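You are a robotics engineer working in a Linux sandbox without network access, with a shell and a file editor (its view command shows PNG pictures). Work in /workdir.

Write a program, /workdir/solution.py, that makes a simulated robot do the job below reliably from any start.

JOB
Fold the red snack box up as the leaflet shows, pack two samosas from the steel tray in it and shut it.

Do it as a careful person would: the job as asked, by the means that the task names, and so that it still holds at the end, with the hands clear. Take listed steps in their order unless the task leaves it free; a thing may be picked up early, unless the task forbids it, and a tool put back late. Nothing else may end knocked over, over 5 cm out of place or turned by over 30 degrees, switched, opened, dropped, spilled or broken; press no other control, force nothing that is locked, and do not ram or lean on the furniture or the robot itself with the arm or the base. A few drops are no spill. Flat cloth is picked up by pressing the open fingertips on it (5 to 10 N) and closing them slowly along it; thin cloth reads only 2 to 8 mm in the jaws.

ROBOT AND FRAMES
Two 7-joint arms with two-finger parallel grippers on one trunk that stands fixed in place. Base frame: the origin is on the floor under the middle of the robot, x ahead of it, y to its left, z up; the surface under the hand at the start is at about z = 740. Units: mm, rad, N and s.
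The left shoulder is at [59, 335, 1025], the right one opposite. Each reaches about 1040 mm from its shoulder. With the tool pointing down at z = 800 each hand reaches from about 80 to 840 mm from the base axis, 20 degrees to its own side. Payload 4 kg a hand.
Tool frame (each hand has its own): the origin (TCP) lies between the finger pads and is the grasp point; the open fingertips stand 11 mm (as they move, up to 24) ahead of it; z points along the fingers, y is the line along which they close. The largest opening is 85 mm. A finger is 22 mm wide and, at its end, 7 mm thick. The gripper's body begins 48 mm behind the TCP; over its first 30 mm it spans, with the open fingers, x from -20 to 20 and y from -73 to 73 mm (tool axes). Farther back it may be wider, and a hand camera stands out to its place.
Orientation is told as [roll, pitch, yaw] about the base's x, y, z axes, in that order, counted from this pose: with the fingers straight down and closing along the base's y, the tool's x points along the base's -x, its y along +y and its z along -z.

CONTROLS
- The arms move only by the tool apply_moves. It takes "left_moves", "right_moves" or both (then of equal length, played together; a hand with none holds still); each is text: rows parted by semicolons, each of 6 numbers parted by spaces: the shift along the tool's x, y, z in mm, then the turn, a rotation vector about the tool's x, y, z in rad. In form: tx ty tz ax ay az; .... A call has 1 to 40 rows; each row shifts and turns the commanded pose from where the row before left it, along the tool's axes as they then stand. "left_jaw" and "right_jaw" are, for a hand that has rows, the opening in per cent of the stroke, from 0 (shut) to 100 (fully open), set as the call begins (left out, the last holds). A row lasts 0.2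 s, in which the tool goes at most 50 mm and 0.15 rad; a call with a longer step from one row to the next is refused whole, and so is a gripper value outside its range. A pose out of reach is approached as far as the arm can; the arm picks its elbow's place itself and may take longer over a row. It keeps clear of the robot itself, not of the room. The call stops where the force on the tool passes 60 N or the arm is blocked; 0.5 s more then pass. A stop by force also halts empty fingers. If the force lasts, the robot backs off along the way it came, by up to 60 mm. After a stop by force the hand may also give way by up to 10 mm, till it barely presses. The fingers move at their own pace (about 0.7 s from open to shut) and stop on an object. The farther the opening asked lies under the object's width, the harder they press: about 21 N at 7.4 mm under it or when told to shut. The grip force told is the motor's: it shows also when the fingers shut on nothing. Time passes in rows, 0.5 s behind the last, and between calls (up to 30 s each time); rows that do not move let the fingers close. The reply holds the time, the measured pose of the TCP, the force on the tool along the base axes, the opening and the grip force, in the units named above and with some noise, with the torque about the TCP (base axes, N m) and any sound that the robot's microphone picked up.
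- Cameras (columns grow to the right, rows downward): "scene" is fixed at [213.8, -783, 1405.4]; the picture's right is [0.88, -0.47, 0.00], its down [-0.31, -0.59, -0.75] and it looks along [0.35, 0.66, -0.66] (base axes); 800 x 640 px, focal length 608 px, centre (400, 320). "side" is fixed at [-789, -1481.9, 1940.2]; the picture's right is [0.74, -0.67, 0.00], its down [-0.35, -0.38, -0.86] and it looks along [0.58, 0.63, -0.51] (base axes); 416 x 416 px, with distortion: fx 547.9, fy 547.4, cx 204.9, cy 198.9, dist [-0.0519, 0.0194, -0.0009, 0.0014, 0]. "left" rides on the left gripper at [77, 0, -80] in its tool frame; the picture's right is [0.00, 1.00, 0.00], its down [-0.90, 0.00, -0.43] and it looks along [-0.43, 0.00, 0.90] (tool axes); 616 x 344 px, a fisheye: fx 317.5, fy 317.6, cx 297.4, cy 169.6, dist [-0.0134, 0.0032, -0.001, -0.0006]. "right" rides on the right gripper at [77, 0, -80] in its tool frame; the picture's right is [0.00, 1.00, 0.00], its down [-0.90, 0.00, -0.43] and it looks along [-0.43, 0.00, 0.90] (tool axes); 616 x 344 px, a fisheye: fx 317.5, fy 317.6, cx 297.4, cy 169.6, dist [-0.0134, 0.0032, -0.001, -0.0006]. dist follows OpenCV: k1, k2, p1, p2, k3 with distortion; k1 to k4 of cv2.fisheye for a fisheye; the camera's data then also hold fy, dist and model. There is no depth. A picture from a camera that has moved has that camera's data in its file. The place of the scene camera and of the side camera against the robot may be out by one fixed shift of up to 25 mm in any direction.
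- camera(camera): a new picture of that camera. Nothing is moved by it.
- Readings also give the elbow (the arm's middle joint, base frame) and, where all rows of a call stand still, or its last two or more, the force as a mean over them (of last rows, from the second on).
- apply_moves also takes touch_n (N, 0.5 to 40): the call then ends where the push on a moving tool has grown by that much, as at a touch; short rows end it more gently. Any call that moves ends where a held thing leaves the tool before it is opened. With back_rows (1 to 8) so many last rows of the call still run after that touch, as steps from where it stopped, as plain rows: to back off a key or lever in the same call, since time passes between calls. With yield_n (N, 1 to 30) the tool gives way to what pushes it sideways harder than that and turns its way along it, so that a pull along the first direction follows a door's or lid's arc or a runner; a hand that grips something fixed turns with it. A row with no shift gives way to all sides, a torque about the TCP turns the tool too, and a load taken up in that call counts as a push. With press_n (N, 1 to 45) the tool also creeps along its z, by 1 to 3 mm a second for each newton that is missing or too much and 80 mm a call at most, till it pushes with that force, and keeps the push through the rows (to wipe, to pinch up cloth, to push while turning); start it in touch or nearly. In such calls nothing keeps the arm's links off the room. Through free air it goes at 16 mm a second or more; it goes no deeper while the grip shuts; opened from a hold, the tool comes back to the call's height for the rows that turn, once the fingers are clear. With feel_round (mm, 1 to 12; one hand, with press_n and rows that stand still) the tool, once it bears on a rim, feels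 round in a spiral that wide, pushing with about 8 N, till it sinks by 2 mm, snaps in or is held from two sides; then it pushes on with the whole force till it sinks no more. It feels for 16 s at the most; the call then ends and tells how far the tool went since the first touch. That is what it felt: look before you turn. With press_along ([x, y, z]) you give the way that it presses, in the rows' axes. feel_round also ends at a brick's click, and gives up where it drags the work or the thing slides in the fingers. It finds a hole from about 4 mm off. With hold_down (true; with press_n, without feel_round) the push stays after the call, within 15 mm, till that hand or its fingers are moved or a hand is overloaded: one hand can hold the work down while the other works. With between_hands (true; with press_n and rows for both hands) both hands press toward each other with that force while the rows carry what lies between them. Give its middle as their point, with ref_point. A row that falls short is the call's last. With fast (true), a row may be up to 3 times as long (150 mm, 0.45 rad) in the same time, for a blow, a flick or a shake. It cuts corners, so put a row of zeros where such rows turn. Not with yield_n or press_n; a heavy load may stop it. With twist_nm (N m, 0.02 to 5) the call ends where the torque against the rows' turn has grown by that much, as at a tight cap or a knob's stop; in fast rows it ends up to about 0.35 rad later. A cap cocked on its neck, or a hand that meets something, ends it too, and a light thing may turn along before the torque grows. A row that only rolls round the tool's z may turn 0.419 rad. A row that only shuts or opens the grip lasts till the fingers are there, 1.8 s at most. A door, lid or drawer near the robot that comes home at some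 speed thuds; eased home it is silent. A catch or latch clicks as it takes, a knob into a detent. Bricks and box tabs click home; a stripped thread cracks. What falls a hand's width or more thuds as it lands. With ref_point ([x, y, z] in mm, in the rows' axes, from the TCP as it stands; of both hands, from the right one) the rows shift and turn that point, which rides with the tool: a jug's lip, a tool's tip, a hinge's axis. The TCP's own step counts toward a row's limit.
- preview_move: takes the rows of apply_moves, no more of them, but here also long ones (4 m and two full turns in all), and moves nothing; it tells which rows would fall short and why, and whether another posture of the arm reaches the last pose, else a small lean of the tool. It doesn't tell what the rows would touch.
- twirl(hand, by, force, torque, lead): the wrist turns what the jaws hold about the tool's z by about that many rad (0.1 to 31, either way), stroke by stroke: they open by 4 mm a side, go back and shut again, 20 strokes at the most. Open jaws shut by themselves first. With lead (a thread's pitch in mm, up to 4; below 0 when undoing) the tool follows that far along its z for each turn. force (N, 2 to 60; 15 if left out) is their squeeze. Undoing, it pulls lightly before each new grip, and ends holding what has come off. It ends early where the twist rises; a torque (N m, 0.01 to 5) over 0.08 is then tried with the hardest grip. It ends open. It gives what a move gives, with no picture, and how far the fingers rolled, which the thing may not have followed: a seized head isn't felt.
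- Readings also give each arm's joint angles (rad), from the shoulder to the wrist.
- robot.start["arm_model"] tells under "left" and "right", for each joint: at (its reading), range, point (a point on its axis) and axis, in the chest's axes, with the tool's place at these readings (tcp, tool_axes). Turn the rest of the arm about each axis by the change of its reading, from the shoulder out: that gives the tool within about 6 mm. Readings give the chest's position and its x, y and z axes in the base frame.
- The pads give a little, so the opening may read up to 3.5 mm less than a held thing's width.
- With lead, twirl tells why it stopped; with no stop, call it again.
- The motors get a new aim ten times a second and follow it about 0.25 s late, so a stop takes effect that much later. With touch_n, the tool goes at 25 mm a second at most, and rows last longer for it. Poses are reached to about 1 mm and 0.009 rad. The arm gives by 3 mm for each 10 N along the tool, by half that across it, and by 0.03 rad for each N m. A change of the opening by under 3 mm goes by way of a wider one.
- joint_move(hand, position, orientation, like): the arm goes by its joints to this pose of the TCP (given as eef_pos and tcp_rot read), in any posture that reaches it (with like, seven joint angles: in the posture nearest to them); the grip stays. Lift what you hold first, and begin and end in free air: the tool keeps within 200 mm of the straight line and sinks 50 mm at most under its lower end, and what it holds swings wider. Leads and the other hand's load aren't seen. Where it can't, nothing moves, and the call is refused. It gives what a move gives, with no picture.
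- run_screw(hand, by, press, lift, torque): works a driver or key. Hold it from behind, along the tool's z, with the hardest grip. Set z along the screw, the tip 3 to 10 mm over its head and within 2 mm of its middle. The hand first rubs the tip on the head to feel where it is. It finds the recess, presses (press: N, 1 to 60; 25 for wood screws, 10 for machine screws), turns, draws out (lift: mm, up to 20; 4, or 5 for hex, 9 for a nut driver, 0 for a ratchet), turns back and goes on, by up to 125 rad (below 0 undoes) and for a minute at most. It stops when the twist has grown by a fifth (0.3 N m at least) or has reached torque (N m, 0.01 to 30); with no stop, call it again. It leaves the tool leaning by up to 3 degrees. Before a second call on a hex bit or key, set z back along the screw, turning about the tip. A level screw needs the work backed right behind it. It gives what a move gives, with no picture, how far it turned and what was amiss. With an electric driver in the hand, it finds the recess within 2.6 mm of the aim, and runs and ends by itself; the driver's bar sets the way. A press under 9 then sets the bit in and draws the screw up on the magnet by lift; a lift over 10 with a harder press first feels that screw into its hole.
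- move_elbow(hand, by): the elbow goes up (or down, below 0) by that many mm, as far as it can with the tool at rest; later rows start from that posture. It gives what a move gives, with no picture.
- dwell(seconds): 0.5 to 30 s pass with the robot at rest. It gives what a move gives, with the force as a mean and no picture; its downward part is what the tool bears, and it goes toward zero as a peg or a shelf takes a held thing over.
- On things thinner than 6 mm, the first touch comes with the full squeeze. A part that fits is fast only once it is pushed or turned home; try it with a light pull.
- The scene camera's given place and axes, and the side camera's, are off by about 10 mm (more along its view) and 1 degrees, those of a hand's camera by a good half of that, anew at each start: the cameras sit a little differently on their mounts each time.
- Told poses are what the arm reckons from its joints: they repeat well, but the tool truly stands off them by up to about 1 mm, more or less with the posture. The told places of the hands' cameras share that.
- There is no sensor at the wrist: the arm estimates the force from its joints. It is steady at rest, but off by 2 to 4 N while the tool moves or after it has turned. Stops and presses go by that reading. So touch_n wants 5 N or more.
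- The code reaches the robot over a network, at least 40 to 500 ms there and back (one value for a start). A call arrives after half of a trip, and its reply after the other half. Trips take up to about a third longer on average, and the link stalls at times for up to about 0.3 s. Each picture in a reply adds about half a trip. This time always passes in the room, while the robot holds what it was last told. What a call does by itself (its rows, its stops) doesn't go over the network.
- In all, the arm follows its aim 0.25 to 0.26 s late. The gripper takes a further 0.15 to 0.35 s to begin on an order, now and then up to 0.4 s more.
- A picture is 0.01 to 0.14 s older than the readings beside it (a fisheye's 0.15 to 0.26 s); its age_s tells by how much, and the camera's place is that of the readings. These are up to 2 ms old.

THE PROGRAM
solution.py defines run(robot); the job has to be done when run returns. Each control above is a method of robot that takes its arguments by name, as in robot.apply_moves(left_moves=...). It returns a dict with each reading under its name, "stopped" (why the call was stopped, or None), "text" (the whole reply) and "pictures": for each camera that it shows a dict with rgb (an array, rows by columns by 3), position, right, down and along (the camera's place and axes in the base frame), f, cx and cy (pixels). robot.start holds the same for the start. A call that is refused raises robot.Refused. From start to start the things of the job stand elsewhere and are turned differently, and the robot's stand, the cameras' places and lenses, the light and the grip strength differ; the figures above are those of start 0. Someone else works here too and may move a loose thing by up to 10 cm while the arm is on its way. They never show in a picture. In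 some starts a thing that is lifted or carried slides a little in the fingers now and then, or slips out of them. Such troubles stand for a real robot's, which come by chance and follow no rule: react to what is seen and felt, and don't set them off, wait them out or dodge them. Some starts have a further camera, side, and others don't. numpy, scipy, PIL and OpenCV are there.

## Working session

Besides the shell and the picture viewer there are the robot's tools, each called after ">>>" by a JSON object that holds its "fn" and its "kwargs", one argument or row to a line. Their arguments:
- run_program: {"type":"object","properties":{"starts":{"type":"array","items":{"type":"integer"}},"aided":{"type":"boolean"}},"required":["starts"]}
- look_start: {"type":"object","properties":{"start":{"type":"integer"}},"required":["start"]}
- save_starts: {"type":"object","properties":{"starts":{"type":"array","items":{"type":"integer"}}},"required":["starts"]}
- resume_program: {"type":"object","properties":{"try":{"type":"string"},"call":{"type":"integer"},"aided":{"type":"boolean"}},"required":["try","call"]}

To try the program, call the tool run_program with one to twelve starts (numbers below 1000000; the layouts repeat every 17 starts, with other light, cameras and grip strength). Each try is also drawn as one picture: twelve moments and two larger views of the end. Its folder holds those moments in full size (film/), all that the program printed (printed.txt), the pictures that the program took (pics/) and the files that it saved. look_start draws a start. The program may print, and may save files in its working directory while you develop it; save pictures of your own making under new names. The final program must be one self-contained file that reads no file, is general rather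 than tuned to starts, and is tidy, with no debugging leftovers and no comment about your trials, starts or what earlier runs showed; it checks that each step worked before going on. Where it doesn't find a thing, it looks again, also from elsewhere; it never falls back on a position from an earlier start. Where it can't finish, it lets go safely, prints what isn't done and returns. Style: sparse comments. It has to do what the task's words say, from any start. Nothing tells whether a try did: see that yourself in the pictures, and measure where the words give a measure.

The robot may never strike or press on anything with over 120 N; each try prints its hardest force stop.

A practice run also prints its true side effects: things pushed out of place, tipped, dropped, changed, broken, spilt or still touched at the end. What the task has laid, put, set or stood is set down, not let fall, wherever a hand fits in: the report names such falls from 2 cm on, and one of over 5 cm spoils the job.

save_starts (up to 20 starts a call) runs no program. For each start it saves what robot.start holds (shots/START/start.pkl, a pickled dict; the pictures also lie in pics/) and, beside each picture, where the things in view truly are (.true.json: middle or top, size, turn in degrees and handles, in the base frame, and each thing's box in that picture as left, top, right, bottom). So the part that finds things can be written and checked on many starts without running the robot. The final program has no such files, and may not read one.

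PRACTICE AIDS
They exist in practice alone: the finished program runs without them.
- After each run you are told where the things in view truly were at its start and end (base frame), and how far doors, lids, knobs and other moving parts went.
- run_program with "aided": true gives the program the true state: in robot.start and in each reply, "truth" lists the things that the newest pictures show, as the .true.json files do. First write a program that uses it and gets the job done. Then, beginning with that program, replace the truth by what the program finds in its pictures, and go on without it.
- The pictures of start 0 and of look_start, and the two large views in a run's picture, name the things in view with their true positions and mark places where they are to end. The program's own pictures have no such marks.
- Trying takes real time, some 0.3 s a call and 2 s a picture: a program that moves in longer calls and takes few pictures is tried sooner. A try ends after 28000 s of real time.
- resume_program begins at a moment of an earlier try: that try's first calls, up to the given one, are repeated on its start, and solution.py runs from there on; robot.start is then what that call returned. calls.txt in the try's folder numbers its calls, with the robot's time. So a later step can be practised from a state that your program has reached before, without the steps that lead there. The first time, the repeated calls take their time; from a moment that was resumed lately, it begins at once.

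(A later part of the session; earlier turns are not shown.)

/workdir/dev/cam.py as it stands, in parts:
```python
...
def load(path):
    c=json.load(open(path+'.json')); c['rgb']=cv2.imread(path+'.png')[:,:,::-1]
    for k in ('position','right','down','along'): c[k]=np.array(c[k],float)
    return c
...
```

```bash
cd /workdir; cat dev/kin.py; cat dev/steps.py; cat dev/m.py; cat dev/cam.py; cat dev/sheet.py
```

```text
SIGN={L:-1,Rr:1}
LIMIT=np.array([175,126,175,145,175,117,175.])
def zyz(M):
    return np.array([np.arctan2(M[1,2],M[0,2]),np.arccos(np.clip(M[2,2],-1,1)),np.arctan2(M[2,1],-M[2,0])])/D
def posture(h,pose,swivel=0):
    p,R=pose; s=SIGN[h]; a,f=421.,314.4
    w=p-309.5*R[:,2]-(60,-330*s,1025); n=np.linalg.norm(w); w=w/n
    c=(a*a+n*n-f*f)/(2*a*n)
    if abs(c)>1: return None
    y=np.cross([0,0,1],w); y=Rot.from_rotvec(w*swivel*s*D).apply(y/np.linalg.norm(y))
    z=c*w+np.sqrt(1-c*c)*np.cross(w,y)
    A=np.c_[np.cross(y,z),y,z]; bend=np.arccos((n*n-a*a-f*f)/(2*a*f))/D
    q=np.r_[zyz(A),bend,zyz((A@Ry(bend)).T@R@Rz(TWIST[h]))]*(s,1,-s,1,-s,1,-s)
    return (q+180)%360-180
TWIST={L:180,Rr:180}
def reset(b,h,pose,sw=15):
    q=posture(h,pose,sw)
    b.take(b.r.joint_move(hand=h,position=[float(x) for x in pose[0]],orientation=[float(x) for x in R2rpy(pose[1])],like=[float(x) for x in q*D])); b.sync(h)

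SIDE=96.5; WALL=49.
def pad(s): return (0,42.5*s,11)
def arc(a,r=WALL): return np.array([r*(1-np.cos(a*D)),r*np.sin(a*D)])
def fold_side(b,s,over=144):
    RL=ori(180,0,30)
    R=ori(90,3*s); tip=pad(-s)
    b.go(left=b.pose((-30*s,45,100),RL),right=b.pose((150*s,5,100),R,tip),left_jaw=0,right_jaw=100); b.sync(L,Rr)
    b.go(left=b.pose((-30*s,45,15),RL),right=b.pose((150*s,5,8),R,tip))
    b.hold(L,42,(-10 if s<0 else 4,5)); 
    b.sync(Rr)
    b.go(right=[b.pose((150*s,5,-1.5),R,tip),b.pose((132.5*s,5,-1.5),R,tip)],step=5); b.log('press',Rr,tip)
    b.go(right=[b.pose(((132.5-arc(a)[0])*s,5,arc(a)[1]),R,tip) for a in range(4,41,4)]); b.log('lift',Rr,tip)
    b.go(right=[b.pose((150*s,5,25),R,tip),b.pose((152*s,-30,3),R,tip)],step=10); 
    path=[b.pose(((145.5-5-arc(a)[0])*s,-30,max(3,arc(a)[1]-11)),R,tip) for a in range(15,76,6)]
    b.go(right=path); 
    def at(a,r=39): return b.pose(((SIDE+r*np.cos(a*D)+(1.5-2)*np.sin(a*D))*s,-30,1.5+r*np.sin(a*D)-(1.5-2)*np.cos(a*D)),R,tip)
    b.go(right=[at(a) for a in list(range(82,over,8))+[over+3]]); b.log('over',Rr,tip)
    b.dwell(6); b.log('over',Rr,tip)
    b.go(right=[at(a) for a in list(range(over-10,60,-12))]); 
    b.shift(Rr,(0,0,70)); b.release(L); b.sync(L,Rr); b.log('up')

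def fold_ear(b,h,s,e,R,over=135):
    Rt=R@R0
    def at(g,z=10,r=40,gap=0):
        d=np.array([-s*np.sin(g*D),e*np.cos(g*D),0]); n=np.array([s*np.cos(g*D),e*np.sin(g*D),0])
        rho=11*abs(n@Rt[:,0])+7*abs(n@Rt[:,1])
        return b.pose(np.array([(SIDE+1.5)*s,88.3*e,z])+r*d+(1.5+rho+gap)*n,R)
    b.mv(h,[at(0,100,gap=24)],jaw=0); b.sync(h)
    b.mv(h,[at(0,gap=24),at(0,gap=8)]+[at(g) for g in np.linspace(5,over,int(over/9))],step=20); b.log('ear',h)
    b.dwell(5); b.log('ear',h)
    b.mv(h,[at(g) for g in np.linspace(over-15,60,5)]+[at(60,100)],step=20); b.log('  off')

def turned(b,pose,p,axis,a):
    c=b.o+b.B@np.array(p,float); Q=Rot.from_rotvec(b.B@np.array(axis,float)*a*D).as_matrix()
    return c+Q@(pose[0]-c),Q@pose[1]
def fold_back(b):
    b.sync(L); b.jaw(L,4,4); P=b.cmd[L]
    R=ori(90,0,-35); tip=(-11,0,24.2)
    b.mv(Rr,[b.pose((0,-200,100),ori(90),tip),b.pose((0,-375,60),R,tip)]); b.sync(Rr)
    b.mv(L,[turned(b,P,(0,93,0),(1,0,0),-a) for a in (3,6,9)])
    b.mv(Rr,[b.pose((0,-375,18),R,tip),b.pose((0,-334,18),R,tip)],step=20)
    b.mv(L,[turned(b,P,(0,93,0),(1,0,0),-a) for a in (6,3,0)])
    b.jaw(L,40,3); b.shift(L,(0,0,70)); RL=ori(180,0,25)
    b.mv(L,[b.pose((0,-15,80),RL),b.pose((0,-15,20),RL)],jaw=0); b.hold(L,35); b.sync(Rr); b.cam('scene'); b.log('held',Rr,tip)
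    def at(e,r,B=0): return b.pose((0,-91.6-49*np.cos(B*D)-r*np.cos(e*D),-1.5+49*np.sin(B*D)+r*np.sin(e*D)),R,tip)
    b.mv(Rr,[at(e,193,8) for e in (15,30,45,60,70,80)],step=40); b.log('a80',Rr,tip)
    b.mv(Rr,[at(80,30,8),at(82,14,8)],step=40); b.log('root',Rr,tip); b.cam('left')
    for B in (15,25,35,45):
        b.mv(Rr,at(90,14,B),step=20); b.log('B%d'%B,Rr,tip)
    def wall(B,r=43): return b.pose((0,-91.6-r*np.cos(B*D)-1.5*np.sin(B*D),1.5+r*np.sin(B*D)-1.5*np.cos(B*D)),R,tip)
    b.mv(Rr,[wall(55,55),wall(65,45),wall(80),wall(95)],step=20); b.log('up',Rr,tip)
    b.dwell(5); b.log('held',Rr,tip); b.cam('scene')
    b.mv(Rr,[wall(a) for a in (75,60,45,35)]); b.shift(Rr,(0,-120,20)); b.log('off',Rr,tip)

def sides_and_ears(b):
    fold_side(b,-1); b.frame(*b.true_frame())
    fold_side(b,1); b.frame(*b.true_frame())
    RL=ori(180,0,30)
    b.go(left=b.pose((0,55,100),RL),right=b.pose((110,-130,100),ori(90))); b.sync(L)
    b.go(left=b.pose((0,55,12),RL)); b.hold(L,25)
    fold_ear(b,Rr,1,-1,ori(90,0,-10),155); fold_ear(b,Rr,-1,-1,ori(110,0,-10),155)
    b.release(L); b.frame(*b.true_frame())
    RR=ori(180,0,-30)
    b.go(left=b.pose((0,160,100),ori(250)),right=b.pose((0,-50,100),RR)); b.sync(Rr)
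    b.go(right=b.pose((0,-50,12),RR)); b.hold(Rr,35)
    fold_ear(b,L,1,1,ori(250,0,10)); fold_ear(b,L,-1,1,ori(250,0,10))
    b.go(left=b.pose((0,130,150),ori(180,-20,10))); b.cam('scene')
def unit(a): return np.array([np.cos(a*D),np.sin(a*D)])
def front_point(F,T,I,r):
    return np.array([91.6,1.5])+49*unit(F)+6.8*unit(F+T)+r*unit(F+T+I)+1.5*unit(F+T+I-90)
def fold_front(b):
    tip=(0,7,24.2)
    def at(p,lean): return b.pose((0,*p),ori(180,0,lean),tip)
    b.mv(L,at((203,100),-3),jaw=0); b.sync(L)
    b.mv(L,at((203,8),-3))
    b.mv(L,[at((203,-1.5),-3),at((187,-1.5),-3)],step=5); b.log('press',L,tip)
    b.mv(L,[at(p,-3) for p in ((187,8),(184,18),(177,31),(167,44))],step=5)
    b.dwell(3); b.log('lift',L,tip)
    b.mv(L,[at((203,30),0),at((200,12),25),at((185,12),25)],step=10); b.log('under',L,tip)
    path=[at(front_point(F,21,9,48)-15*unit(65),25) for F in (10,20,30)]+[at(front_point(F,22,9,34),25) for F in range(45,90,11)]
    b.mv(L,path,step=5); b.log('F up',L,tip)
    for a in (45,60,75,90,105,120):
        T=np.interp(a,[30,60,120],[22,30,34])
        b.mv(L,at(front_point(89,T,a-T,34)-(0,np.interp(a,[60,120],[0,3])),np.interp(a,[30,90],[25,0])),step=3); b.log('roll %d'%a,L,tip)
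    b.dwell(5); b.log('rolled',L,tip)
    b.mv(L,[at(p,0) for p in ((52,60),(65,90),(100,115),(160,125))],step=15); b.log('off',L,tip)
def lock_front(b):
    def at(v,h,o,lean): return b.pose((0,v,h),ori(180,0,lean),(0,-o/2,tipz(o)))
    b.mv(L,[at(180,90,85,45),at(150,28,85,45)],jaw=100)
    b.mv(L,[at(125,27,85,45),at(110,30,85,45),at(94,31,85,45)],step=6); b.log('up',L,(0,-42.5,11))
    for a in (70,85,100,112,124,136,148,160,170):
        T=np.interp(a,[70,120,170],[22,25,45]); q=front_point(89,T,a-T,36); p=np.array([93.5,np.interp(a,[70,110,170],[31,28,18])])
        o=np.linalg.norm(q-p); lean=np.arctan2(q[1]-p[1],p[0]-q[0])/D
        b.mv(L,[at(*p,o,lean)]*2,jaw=o/.85,step=4); b.log('pinch %d %d'%(a,o),L,(0,-o/2,tipz(o)))
    b.mv(L,[b.pose((0,88.3,17),ori(180))]*4,jaw=0); b.log('shut',L)
    b.release(Rr)
    R=ori(90,-20,-20)
    b.mv(Rr,[b.pose((-75,50,100),R),b.pose((-75,85,70),R)])
    b.shift(Rr,(0,-3,-32),step=2); b.log('press',Rr)
    for o in (13.5,0,13):
        b.jaw(L,o/.85,5); b.log('jaw',L)
    b.shift(Rr,(-10,-20,70))

def lid_pose(b,B,Lid,p,R,tip):
    Q=Rx(90-B-Lid); o=np.array([0,-91.6-49*np.cos(B*D),1.5+49*np.sin(B*D)])
    return b.pose(o+Q@np.array(p,float),Q@R,tip)
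def roll_wing(b,s,B,Lid,roll=118,g1=15,psi=180):
    def grip(W,z=134): return lid_pose(b,B,Lid,np.array([92.1*s,0,z])+Rz(W*s)@(31*s,0,0),Rz(W*s)@ori(psi,g1*s),(0,0,24.2))
    b.mv(Rr,[grip(0,250)],jaw=60); b.sync(Rr); b.mv(Rr,grip(0)); b.jaw(Rr,0,4); b.log('grip',Rr)
    b.mv(Rr,[grip(w) for w in np.linspace(0,roll,12)[1:]],turn=0.1)
    b.dwell(5); b.log('held',Rr)
    b.mv(Rr,[grip(w) for w in np.linspace(roll,70,5)]); b.jaw(Rr,32/.85,3); b.mv(Rr,grip(70,250)); b.log('off',Rr)
def pinch_wing(b,s,B,Lid,g2=0,psi=180,z0=140):
    def fork(u,o,f,z=z0): return lid_pose(b,B,Lid,(u*s,f-o/2,z),ori(psi,g2*s,-(f-o/2)*.6),(0,0,23.5))
    b.mv(Rr,[fork(135,42,30,250),fork(135,42,30)],jaw=42/.85)
    b.mv(Rr,fork(78,42,30),step=6); b.log('in',Rr)
    b.mv(Rr,[fork(78,o,f) for o,f in ((42,30),(30,24),(20,17),(9,8))],jaw=9/.85); b.log('pinch',Rr)
    b.dwell(5); b.log('pinched',Rr)
    b.mv(Rr,[fork(80,42,30)]*3,jaw=42/.85); b.mv(Rr,[fork(125,42,30),fork(135,42,30,250)],step=15); b.log('off',Rr)
def roll_flap(b,B,Lid,T=95,back=34):
    def grip(k,t,z=9): return lid_pose(b,B-k*back/2,Lid-k*back/2,np.array([20,0,172.6])+Rx(-t)@(0,0,z),Rx(-t)@ori(180,-10),(0,0,24.2))
    b.mv(Rr,[grip(0,0,80)],jaw=60); b.sync(Rr); b.mv(Rr,grip(0,0)); b.jaw(Rr,0,4); b.log('grip',Rr)
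    b.mv(Rr,[grip(k,T*k) for k in np.linspace(0,1,10)[1:]],turn=0.1); b.log('rolled',Rr); b.joints()
    b.dwell(4); b.cam('scene'); b.log('held',Rr)
    b.mv(Rr,[grip(k,t) for k,t in ((1,80),(1,68),(1,56),(.7,56),(.4,56),(.2,56))]); b.log('back',Rr)
    b.jaw(Rr,50,3); b.mv(Rr,grip(.2,56,90)); b.log('off',Rr)
def lid_point(B,Lid,s,f=-1.5,T=0,d=0):
    e=180-B-Lid; n=unit(e-T+90)
    return np.array([-91.6,1.5])+49*unit(180-B)+s*unit(e)+d*unit(e-T)-f*n
def lower_lid(b,B,Lid):
    RL=ori(180,0,45); tl=(0,7,24.2)
    b.mv(L,[b.pose((0,120,100),RL,tl),b.pose((0,110,30),RL,tl),b.pose((0,93.5,30),RL,tl)],step=20)
    R=ori(90,0,-35); tip=(-11,0,24.2)
    def at(B,Lid,gap=0): return b.pose((0,*lid_point(B,Lid,100,-1.5-gap)),R,tip)
    b.mv(Rr,[b.pose((0,-200,320),ori(180,0,0)),b.pose((0,-260,300),R),at(B,Lid,35)],jaw=0); b.sync(L,Rr); b.joints()
    for B,Lid in ((B,Lid),(55,32),(70,36),(85,40),(91,47),(91,57)):
        b.mv(Rr,at(B,Lid),step=12); b.log('%d %d'%(B,Lid),Rr,tip)
    b.cam('scene'); b.log2('down')
    b.shift(L,(0,40,10)); b.dwell(2); b.cam('scene'); b.log2('free')
def tuck(b,B=86):
    o=33; RL=ori(180,0,32); tl=(0,-o/2,tipz(o)); R=ori(90,0,-35); tip=(-11,0,24.2)
    def at(Lid,T,d,gap=0,dv=0): return b.pose((0,*(lid_point(B,Lid,172.6,-1.5-gap,T,d)+(dv,0))),RL,tl)
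    b.mv(L,[b.pose((0,160,170),RL,tl),at(64,53,24,25),at(64,53,24),at(67,54,24)],step=15,jaw=o/.85); b.log('on',L,tl)
    b.mv(Rr,[b.pose((0,-30,130),R,tip),b.pose((0,-125,90),R,tip),b.pose((0,-115,40),R,tip),b.pose((0,-95,40),R,tip)],step=20); b.log('back',Rr,tip)
    for Lid,T,d in ((67,75,24),(69,95,23),(74,102,22),(79,100,22),(84,96,22)):
        b.mv(L,at(Lid,T,d,0,-2),step=4); b.log('%d %d r%s'%(Lid,T,b.where(Rr,tip)),L,tl)
    b.cam('scene'); b.log('in',L,tl)
    def top(v,h,o,lean): return b.pose((0,v,h),ori(180,0,lean),(0,o/2,tipz(o)))
    v,h=b.where(L,(0,o/2,tipz(o)))[1:]; h-=1
    b.mv(L,[top(v,h,33+k*7,32-k*6) for k in range(1,5)],jaw=61/.85); b.log('open',L,(0,30.5,tipz(61)))
    for h in (66,58,52,49):
        b.mv(L,top(v+1,h,61,8),step=3); b.log('%d'%h,L,(0,30.5,tipz(61)))
    b.dwell(6); b.log('held',L)
    b.shift(L,(0,0,15),step=3); b.shift(L,(0,100,100)); b.cam('scene'); b.log('off'); b.shift(Rr,(0,-100,100)); b.dwell(20); b.cam('scene','left'); b.log('later')
def main(robot):
    b=Bot(robot); b.frame(413,-45.6,2.0); b.cam('scene'); b.frame(*b.true_frame()); b.only='B Lid Tk'
    tuck(b)
import numpy as np, cv2, json
def load(path):
    c=json.load(open(path+'.json')); c['rgb']=cv2.imread(path+'.png')[:,:,::-1]
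    for k in ('position','right','down','along'): c[k]=np.array(c[k],float)
    return c
def project(c,P):
    Q=(np.asarray(P,float)-c['position'])@np.array([c['right'],c['down'],c['along']]).T
    x,y,z=Q[...,0],Q[...,1],Q[...,2]
    if c.get('model')=='fisheye':
        r=np.hypot(x,y)+1e-9; t=np.arctan2(r,z); k=c['dist']
        s=t*(1+k[0]*t**2+k[1]*t**4+k[2]*t**6+k[3]*t**8)/r
        a,b=x*s,y*s
    else:
        a,b=x/z,y/z
        if 'dist' in c:
            k=c['dist']; r2=a*a+b*b; s=1+k[0]*r2+k[1]*r2**2+k[4]*r2**3
            a,b=a*s+2*k[2]*a*b+k[3]*(r2+2*a*a), b*s+k[2]*(r2+2*b*b)+2*k[3]*a*b
    return np.stack([c['cx']+c['f']*a,c['cy']+c.get('fy',c['f'])*b],-1)
def ortho(c,pose,ur,vr,s=2,z=742.5):
    u,v=np.meshgrid(np.arange(ur[0],ur[1],1/s),np.arange(vr[1],vr[0],-1/s))
    th=np.radians(pose[2])
    P=np.stack([pose[0]+u*np.cos(th)-v*np.sin(th),pose[1]+u*np.sin(th)+v*np.cos(th),0*u+z],-1)
    m=project(c,P).astype(np.float32)
    return cv2.remap(np.ascontiguousarray(c['rgb'][:,:,::-1]),m[...,0],m[...,1],cv2.INTER_CUBIC)
import sys,glob,cv2,numpy as np,os
# usage: sheet.py run pattern cols scale [first last] [crop x0 y0 x1 y1]
run=sorted(glob.glob('/workdir/runs/%s*'%sys.argv[1]))[-1]
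fs=sorted(glob.glob(run+'/'+sys.argv[2])); cols=int(sys.argv[3]); sc=float(sys.argv[4])
if len(sys.argv)>5: fs=eval('[fs[i] for i in %s]'%sys.argv[5]) if ':' not in sys.argv[5] else eval('fs%s'%sys.argv[5])
ims=[]
for f in fs:
    im=cv2.imread(f)
    if len(sys.argv)>6:
        x0,y0,x1,y1=map(int,sys.argv[6:10]); im=im[y0:y1,x0:x1]
    im=cv2.resize(im,None,fx=sc,fy=sc,interpolation=cv2.INTER_AREA if sc<1 else cv2.INTER_CUBIC)
    cv2.putText(im,os.path.basename(f)[:-4],(4,16),0,0.5,(0,0,255),1); ims.append(im)
H=max(i.shape[0] for i in ims); W=max(i.shape[1] for i in ims)
ims=[cv2.copyMakeBorder(i,0,H-i.shape[0],0,W-i.shape[1],0) for i in ims]
while len(ims)%cols: ims.append(ims[0]*0)
cv2.imwrite('/workdir/pics/s.png',np.vstack([np.hstack(ims[i:i+cols]) for i in range(0,len(ims),cols)]))
print(run,len(fs))
```

```bash
cd /workdir; ls shots/0 shots/0/pics; python3 -c "
import json
d=json.load(open([__import__('glob').glob('shots/0/pics/*scene.true.json')][0][0]))
for t in d['things']: print(t)
"
```

```text
shots/0:
pics
start.pkl

shots/0/pics:
000_left.json
000_left.png
000_left.true.json
000_right.json
000_right.png
000_right.true.json
000_scene.json
000_scene.png
000_scene.true.json
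000_side.json
000_side.png
000_side.true.json
{'name': 'red snack box', 'centre': [447.0, -165.0, 741.0], 'size': [193.0, 183.0, 3.0], 'yaw': 172.0, 'tilt': 0, 'foot_top_z': [740.0, 743.0], 'box': [287, 307, 443, 418]}
{'name': 'samosa', 'centre': [562.0, 238.0, 753.0], 'size': [64.0, 56.0, 19.0], 'yaw': 166.0, 'tilt': 0, 'foot_top_z': [744.0, 763.0], 'box': [311, 200, 342, 222]}
{'name': 'red snack box inside', 'top': [446.0, -167.0, 743.0], 'size': [166.0, 146.0], 'yaw': 172.0}
{'name': 'samosa', 'centre': [552.0, 155.0, 753.0], 'size': [64.0, 56.0, 19.0], 'yaw': 6.0, 'tilt': 0, 'foot_top_z': [744.0, 763.0], 'box': [331, 222, 361, 247]}
{'name': 'steel tray', 'centre': [559.0, 197.0, 745.0], 'size': [120.0, 210.0, 10.0], 'yaw': -6.0, 'tilt': 0, 'foot_top_z': [740.0, 750.0], 'box': [294, 194, 379, 260]}
{'name': 'red snack box back wall', 'centre': [430.0, -280.0, 741.0], 'moves': 'turns', 'axis': [-0.99, 0.14, 0.0], 'pivot': [433.0, -256.0, 741.0], 'now': -0.0, 'shut_open': [90.0, 0.0], 'box': [314, 382, 456, 446]}
{'name': 'red snack box left back ear', 'centre': [550.0, -297.0, 741.0], 'handles': [[537.0, -316.0, 741.0]], 'moves': 'turns', 'axis': [-0.99, 0.14, 0.0], 'pivot': [554.0, -270.0, 741.0], 'now': 0.0, 'shut_open': [90.0, 0.0], 'box': [444, 372, 481, 408]}
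{'name': 'red snack box inner wall', 'centre': [471.0, 5.0, 741.0], 'handles': [[473.0, 21.0, 741.0]], 'moves': 'turns', 'axis': [0.99, -0.14, 0.0], 'pivot': [468.0, -19.0, 741.0], 'now': -0.0, 'shut_open': [90.0, 0.0], 'box': [278, 273, 388, 312]}
{'name': 'red snack box left side', 'centre': [566.0, -182.0, 741.0], 'moves': 'turns', 'axis': [-0.14, -0.99, 0.0], 'pivot': [542.0, -179.0, 741.0], 'now': 0.0, 'shut_open': [90.0, 0.0], 'box': [401, 301, 472, 381]}
{'name': 'red snack box lid', 'centre': [414.0, -390.0, 741.0], 'moves': 'turns', 'axis': [-0.99, 0.14, 0.0], 'pivot': [426.0, -304.0, 741.0], 'now': 0.0, 'shut_open': [90.0, 0.0], 'box': [325, 407, 511, 561]}
{'name': 'red snack box left lid wing', 'centre': [524.0, -409.0, 741.0], 'handles': [[536.0, -422.0, 741.0]], 'moves': 'turns', 'axis': [-0.14, -0.99, 0.0], 'pivot': [505.0, -403.0, 741.0], 'now': 0.0, 'shut_open': [90.0, 0.0], 'box': [455, 409, 531, 505]}
{'name': 'red snack box wall top', 'centre': [467.0, -22.0, 741.0], 'moves': 'turns', 'axis': [0.99, -0.14, 0.0], 'pivot': [467.0, -26.0, 741.0], 'now': -0.0, 'shut_open': [90.0, 0.0], 'box': [282, 288, 389, 315]}
{'name': 'red snack box right back ear', 'centre': [310.0, -262.0, 741.0], 'handles': [[311.0, -284.0, 741.0]], 'moves': 'turns', 'axis': [-0.99, 0.14, 0.0], 'pivot': [313.0, -235.0, 741.0], 'now': 0.0, 'shut_open': [90.0, 0.0], 'box': [280, 417, 321, 456]}
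{'name': 'red snack box right side', 'centre': [327.0, -148.0, 741.0], 'moves': 'turns', 'axis': [0.14, 0.99, 0.0], 'pivot': [351.0, -151.0, 741.0], 'now': 0.0, 'shut_open': [90.0, 0.0], 'box': [257, 336, 313, 427]}
{'name': 'red baby t-shirt', 'centre': [773.0, 267.0, 760.0], 'corners': [[685.0, 220.0, 742.0], [797.0, 157.0, 762.0], [813.0, 376.0, 751.0], [756.0, 388.0, 761.0]], 'top_z': 795.0, 'own_corners': [[729.0, 288.0, 741.0], [761.0, 285.0, 742.0], [711.0, 298.0, 743.0], [804.0, 213.0, 741.0]], 'lies_open': 0.28, 'neck': [780.0, 336.0, 742.0], 'box': [372, 165, 456, 206]}
{'name': 'red snack box front wall', 'centre': [463.0, -50.0, 741.0], 'moves': 'turns', 'axis': [0.99, -0.14, 0.0], 'pivot': [460.0, -74.0, 741.0], 'now': -0.0, 'shut_open': [90.0, 0.0], 'box': [280, 290, 400, 334]}
```

View /workdir/start0/pics/000_scene.png

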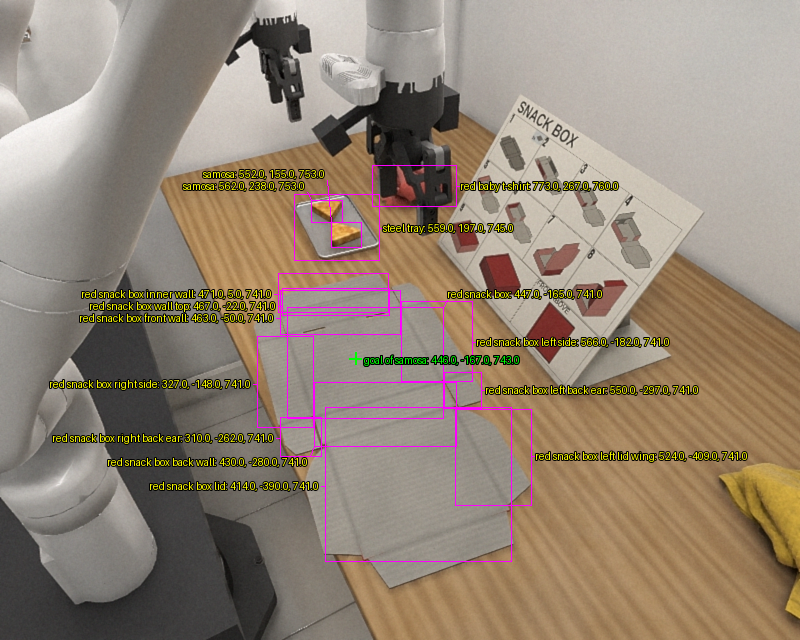

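View /workdir/pics/leaf.png

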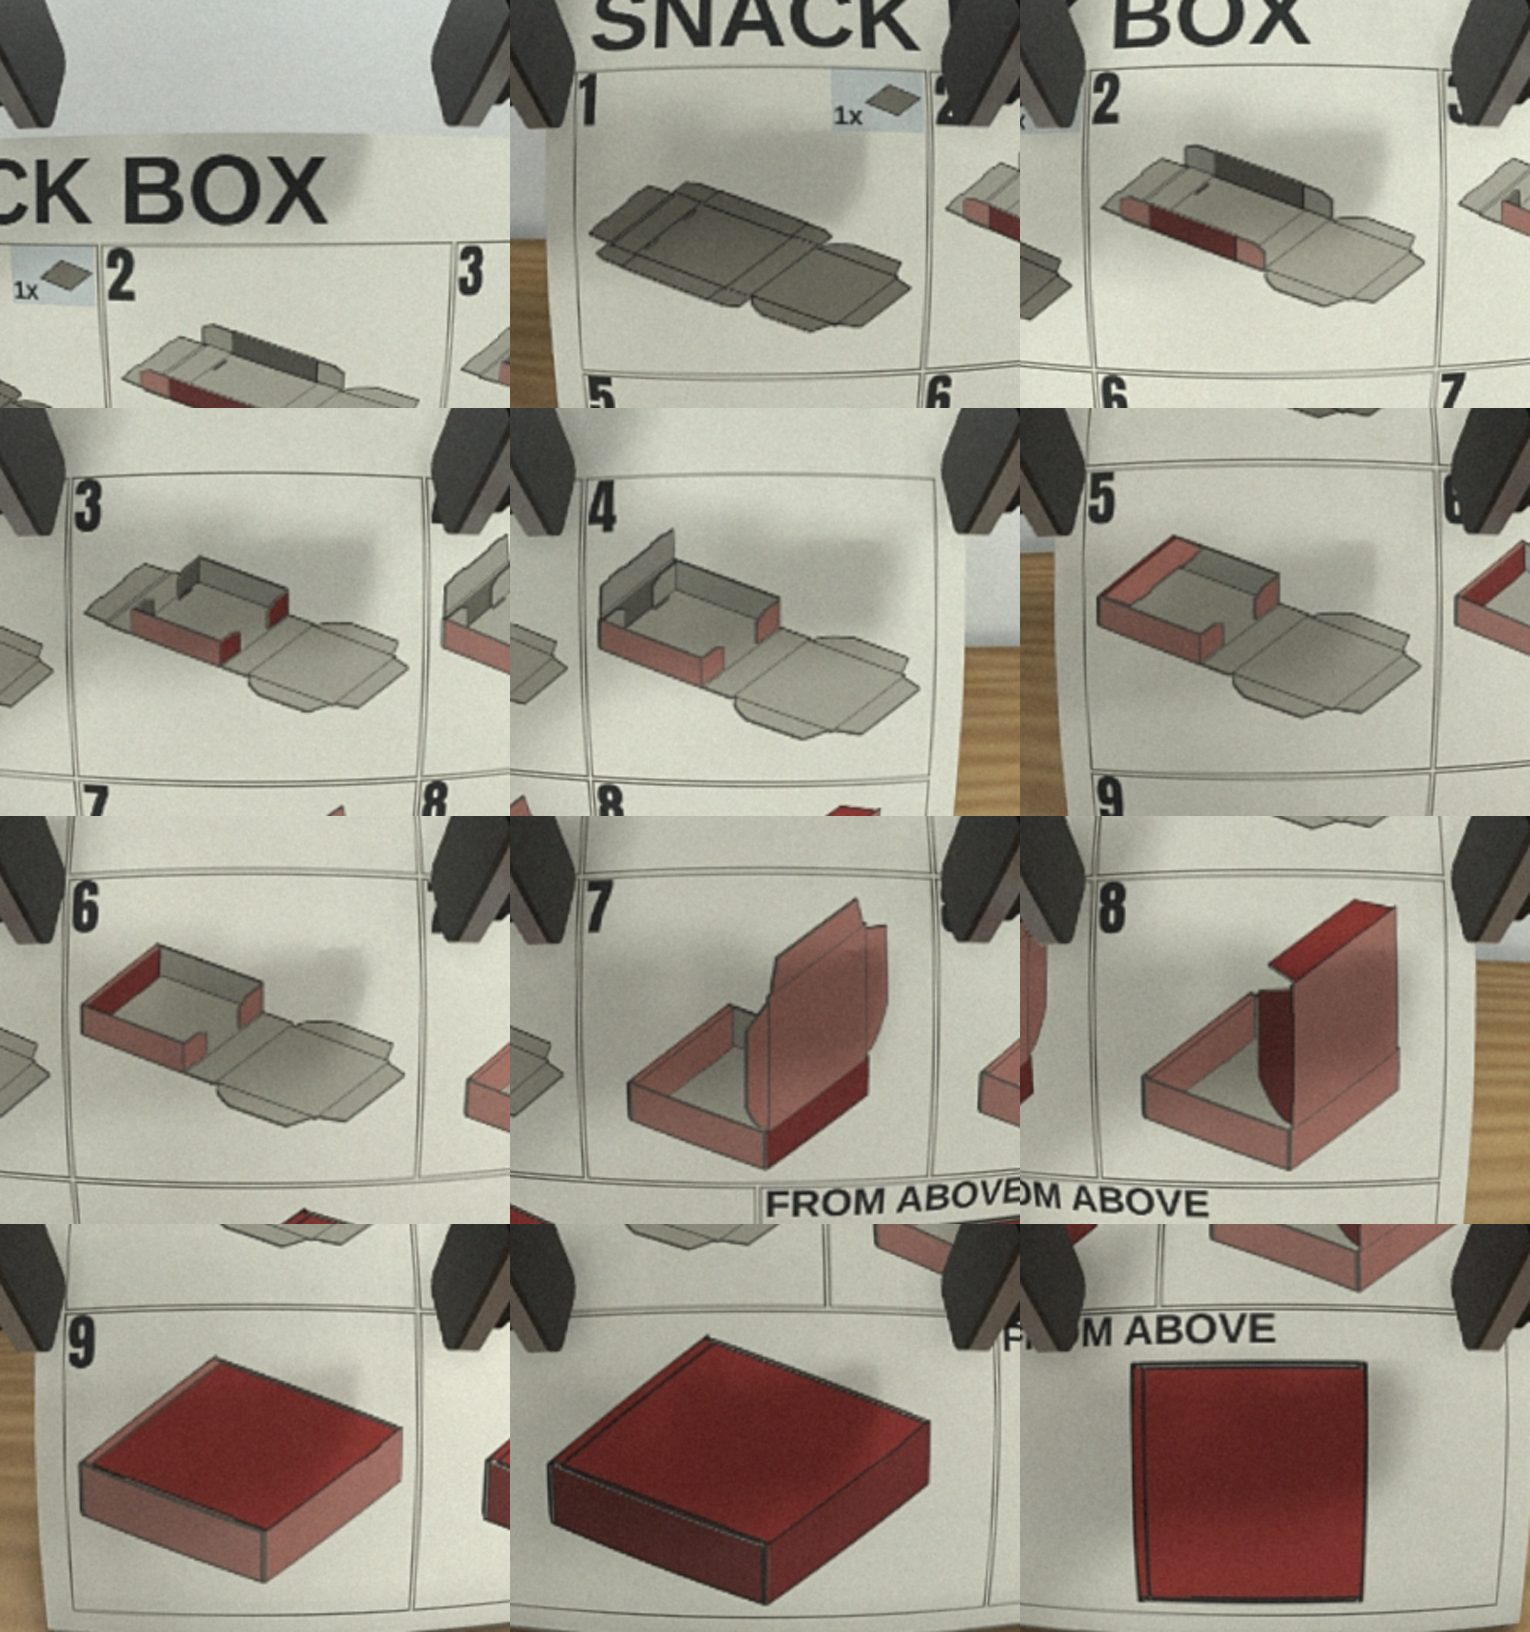

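```bash
cd /workdir; python3 -c "
import json,glob
for s in range(17):
    names={}
    for f in glob.glob('shots/%d/pics/*.true.json'%s):
        for t in json.load(open(f))['things']:
            if 'snack box' not in t['name'] or 'leaf' in t['name']: names[(t['name'],tuple(t.get('centre',t.get('top'))))]=(t.get('yaw'),t.get('size'))
    print(s,len(glob.glob('shots/%d/pics/*.true.json'%s)),[(k[0][:8],*map(int,k[1][:2]),v[0]) for k,v in names.items()])
"; cat /tmp/p.py
```

```text
0 4 [('samosa', 562, 238, 166.0), ('samosa', 552, 155, 6.0), ('steel tr', 559, 197, -6.0), ('red baby', 773, 267, None)]
1 4 [('samosa', 388, 223, -77.0), ('samosa', 470, 224, 83.0), ('steel tr', 430, 222, -89.0), ('red baby', 723, 317, None)]
2 4 [('samosa', 412, 261, -96.0), ('samosa', 494, 263, 104.0), ('red baby', 673, 417, None), ('steel tr', 452, 263, 92.0), ('leaflet', 721, -30, -76.0)]
3 4 [('samosa', 527, 289, 133.0), ('samosa', 474, 226, -27.0), ('steel tr', 502, 258, -39.0)]
4 4 [('samosa', 464, 284, -56.0), ('samosa', 527, 339, 144.0), ('steel tr', 494, 312, 132.0)]
5 4 [('samosa', 335, 89, -44.0), ('samosa', 385, 155, 156.0), ('steel tr', 358, 122, 144.0)]
6 4 [('samosa', 358, 136, -32.0), ('samosa', 416, 195, 128.0), ('leaflet', 757, -223, -101.0), ('steel tr', 388, 165, -44.0)]
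7 4 [('samosa', 405, 344, -167.0), ('samosa', 435, 267, 33.0), ('leaflet', 718, -34, -82.0), ('steel tr', 421, 307, 21.0)]
8 4 [('samosa', 480, 34, -41.0), ('samosa', 526, 104, 159.0), ('steel tr', 501, 69, 147.0)]
9 4 [('samosa', 465, 135, -68.0), ('samosa', 537, 176, 132.0), ('steel tr', 499, 156, 120.0)]
10 4 [('samosa', 449, 198, -63.0), ('samosa', 517, 246, 137.0), ('steel tr', 481, 223, 125.0), ('red baby', 773, 317, None)]
11 4 [('samosa', 341, 180, -93.0), ('samosa', 421, 158, 67.0), ('leaflet', 750, -184, -83.0), ('steel tr', 382, 167, -105.0)]
12 4 [('samosa', 395, 133, 48.0), ('samosa', 327, 180, -112.0), ('steel tr', 361, 155, -124.0), ('red baby', 673, 267, None), ('leaflet', 694, -152, -90.0)]
13 4 [('samosa', 449, 274, 26.0), ('samosa', 429, 354, -174.0), ('leaflet', 698, 58, -94.0), ('steel tr', 440, 316, 14.0), ('red baby', 673, 417, None)]
14 4 [('samosa', 455, 287, -8.0), ('samosa', 484, 365, 152.0), ('steel tr', 471, 327, -20.0), ('red baby', 723, 417, None), ('leaflet', 742, -67, -87.0)]
15 4 [('samosa', 323, 201, -152.0), ('samosa', 370, 133, 48.0), ('steel tr', 347, 168, 36.0)]
16 4 [('samosa', 417, 172, 30.0), ('samosa', 393, 252, -170.0), ('steel tr', 406, 213, 18.0), ('leaflet', 734, -87, -90.0), ('red baby', 673, 317, None)]
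import sys,glob,json; sys.path.insert(0,'/workdir/dev')
from cam import *
P=np.load('/workdir/dev/poses.npy'); ims=[]
for i in range(17):
    T={}
    for f in glob.glob('/workdir/shots/%d/pics/*.true.json'%i):
        for t in json.load(open(f))['things']: T.setdefault(t['name'],[]).append(t)
    c=load('/workdir/shots/%d/pics/000_scene'%i)
    im=ortho(c,P[i],(-290,290),(-430,430),0.5,740)
    def px(u,v): return (int((u+290)/2),int((430-v)/2))
    th=np.radians(P[i][2]); R=np.array([[np.cos(th),np.sin(th)],[-np.sin(th),np.cos(th)]])
    tr=T['steel tray'][0]; lf=T['leaflet'][0]
    if i==0: print(tr,lf,T['samosa'][0])
    for u,v in ((157,5),(-157,5),(0,210),(0,-375)): cv2.circle(im,px(u,v),4,(255,0,0),1)
    print(i,P[i],'tray',(R@(np.array(tr['centre'][:2])-P[i][:2])).round(),round((tr['yaw']-P[i][2])%180),'leaf',lf['centre'][:2],lf['yaw'])
    cv2.putText(im,str(i),(4,20),0,0.7,(0,0,255),2); ims.append(im)
ims.append(ims[0]*0)
cv2.imwrite('/workdir/pics/s.png',np.vstack([np.hstack(ims[i:i+6]) for i in range(0,18,6)]))
```

```bash
cd /workdir; sed -i "s/lf=T\['leaflet'\]\[0\]/lf=T.get('leaflet',[dict(centre=[0,0],yaw=0)])[0]/" /tmp/p.py; python3 /tmp/p.py
```

```text
{'name': 'steel tray', 'centre': [559.0, 197.0, 745.0], 'size': [120.0, 210.0, 10.0], 'yaw': -6.0, 'tilt': 0, 'foot_top_z': [740.0, 750.0], 'box': [162, 170, 186, 190]} {'centre': [0, 0], 'yaw': 0} {'name': 'samosa', 'centre': [562.0, 238.0, 753.0], 'size': [64.0, 56.0, 19.0], 'yaw': 166.0, 'tilt': 0, 'foot_top_z': [744.0, 763.0], 'box': [171, 172, 183, 182]}
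0 [ 446.52806376 -164.89315517   -8.28088417] tray [ 59. 374.] 2 leaf [0, 0] 0
1 [ 423.23680561 -137.27330296   34.57916115] tray [209. 292.] 56 leaf [0, 0] 0
2 [411.00751843 -70.04214982  18.28818878] tray [143. 303.] 74 leaf [721.0, -30.0] -76.0
3 [ 494.600132   -103.12782393  -11.84729011] tray [-67. 355.] 153 leaf [0, 0] 0
4 [456.91542343 -39.02181721 -12.60693073] tray [-40. 351.] 145 leaf [0, 0] 0
5 [ 407.83970874 -256.30983444  -14.71847281] tray [-144.  353.] 159 leaf [0, 0] 0
6 [ 481.06715078 -150.6609359   -19.02144489] tray [-191.  268.] 155 leaf [757.0, -223.0] -101.0
7 [431.67110495 -73.34265602 -27.68285853] tray [-186.  332.] 49 leaf [718.0, -34.0] -82.0
8 [ 480.48623144 -324.97059638  -12.34470737] tray [-64. 389.] 159 leaf [0, 0] 0
9 [ 591.22431782 -158.0542043    21.56304303] tray [ 30. 326.] 98 leaf [0, 0] 0
10 [ 538.00916232 -153.86238268  -38.69293771] tray [-280.  259.] 164 leaf [0, 0] 0
11 [ 383.97125828 -157.26820643   15.48101734] tray [ 85. 313.] 60 leaf [750.0, -184.0] -83.0
12 [ 403.97975986 -207.55073494   -1.64194097] tray [-53. 361.] 58 leaf [694.0, -152.0] -90.0
13 [329.44471751 -43.74719227   2.08728402] tray [124. 355.] 12 leaf [698.0, 58.0] -94.0
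14 [411.38033946 -45.62974442   1.79870279] tray [ 71. 371.] 158 leaf [742.0, -67.0] -87.0
15 [ 436.05462238 -215.33777498  -10.77879486] tray [-159.  360.] 47 leaf [0, 0] 0
16 [ 425.61717881 -111.60797463   15.81889526] tray [ 70. 318.] 2 leaf [734.0, -87.0] -90.0
```

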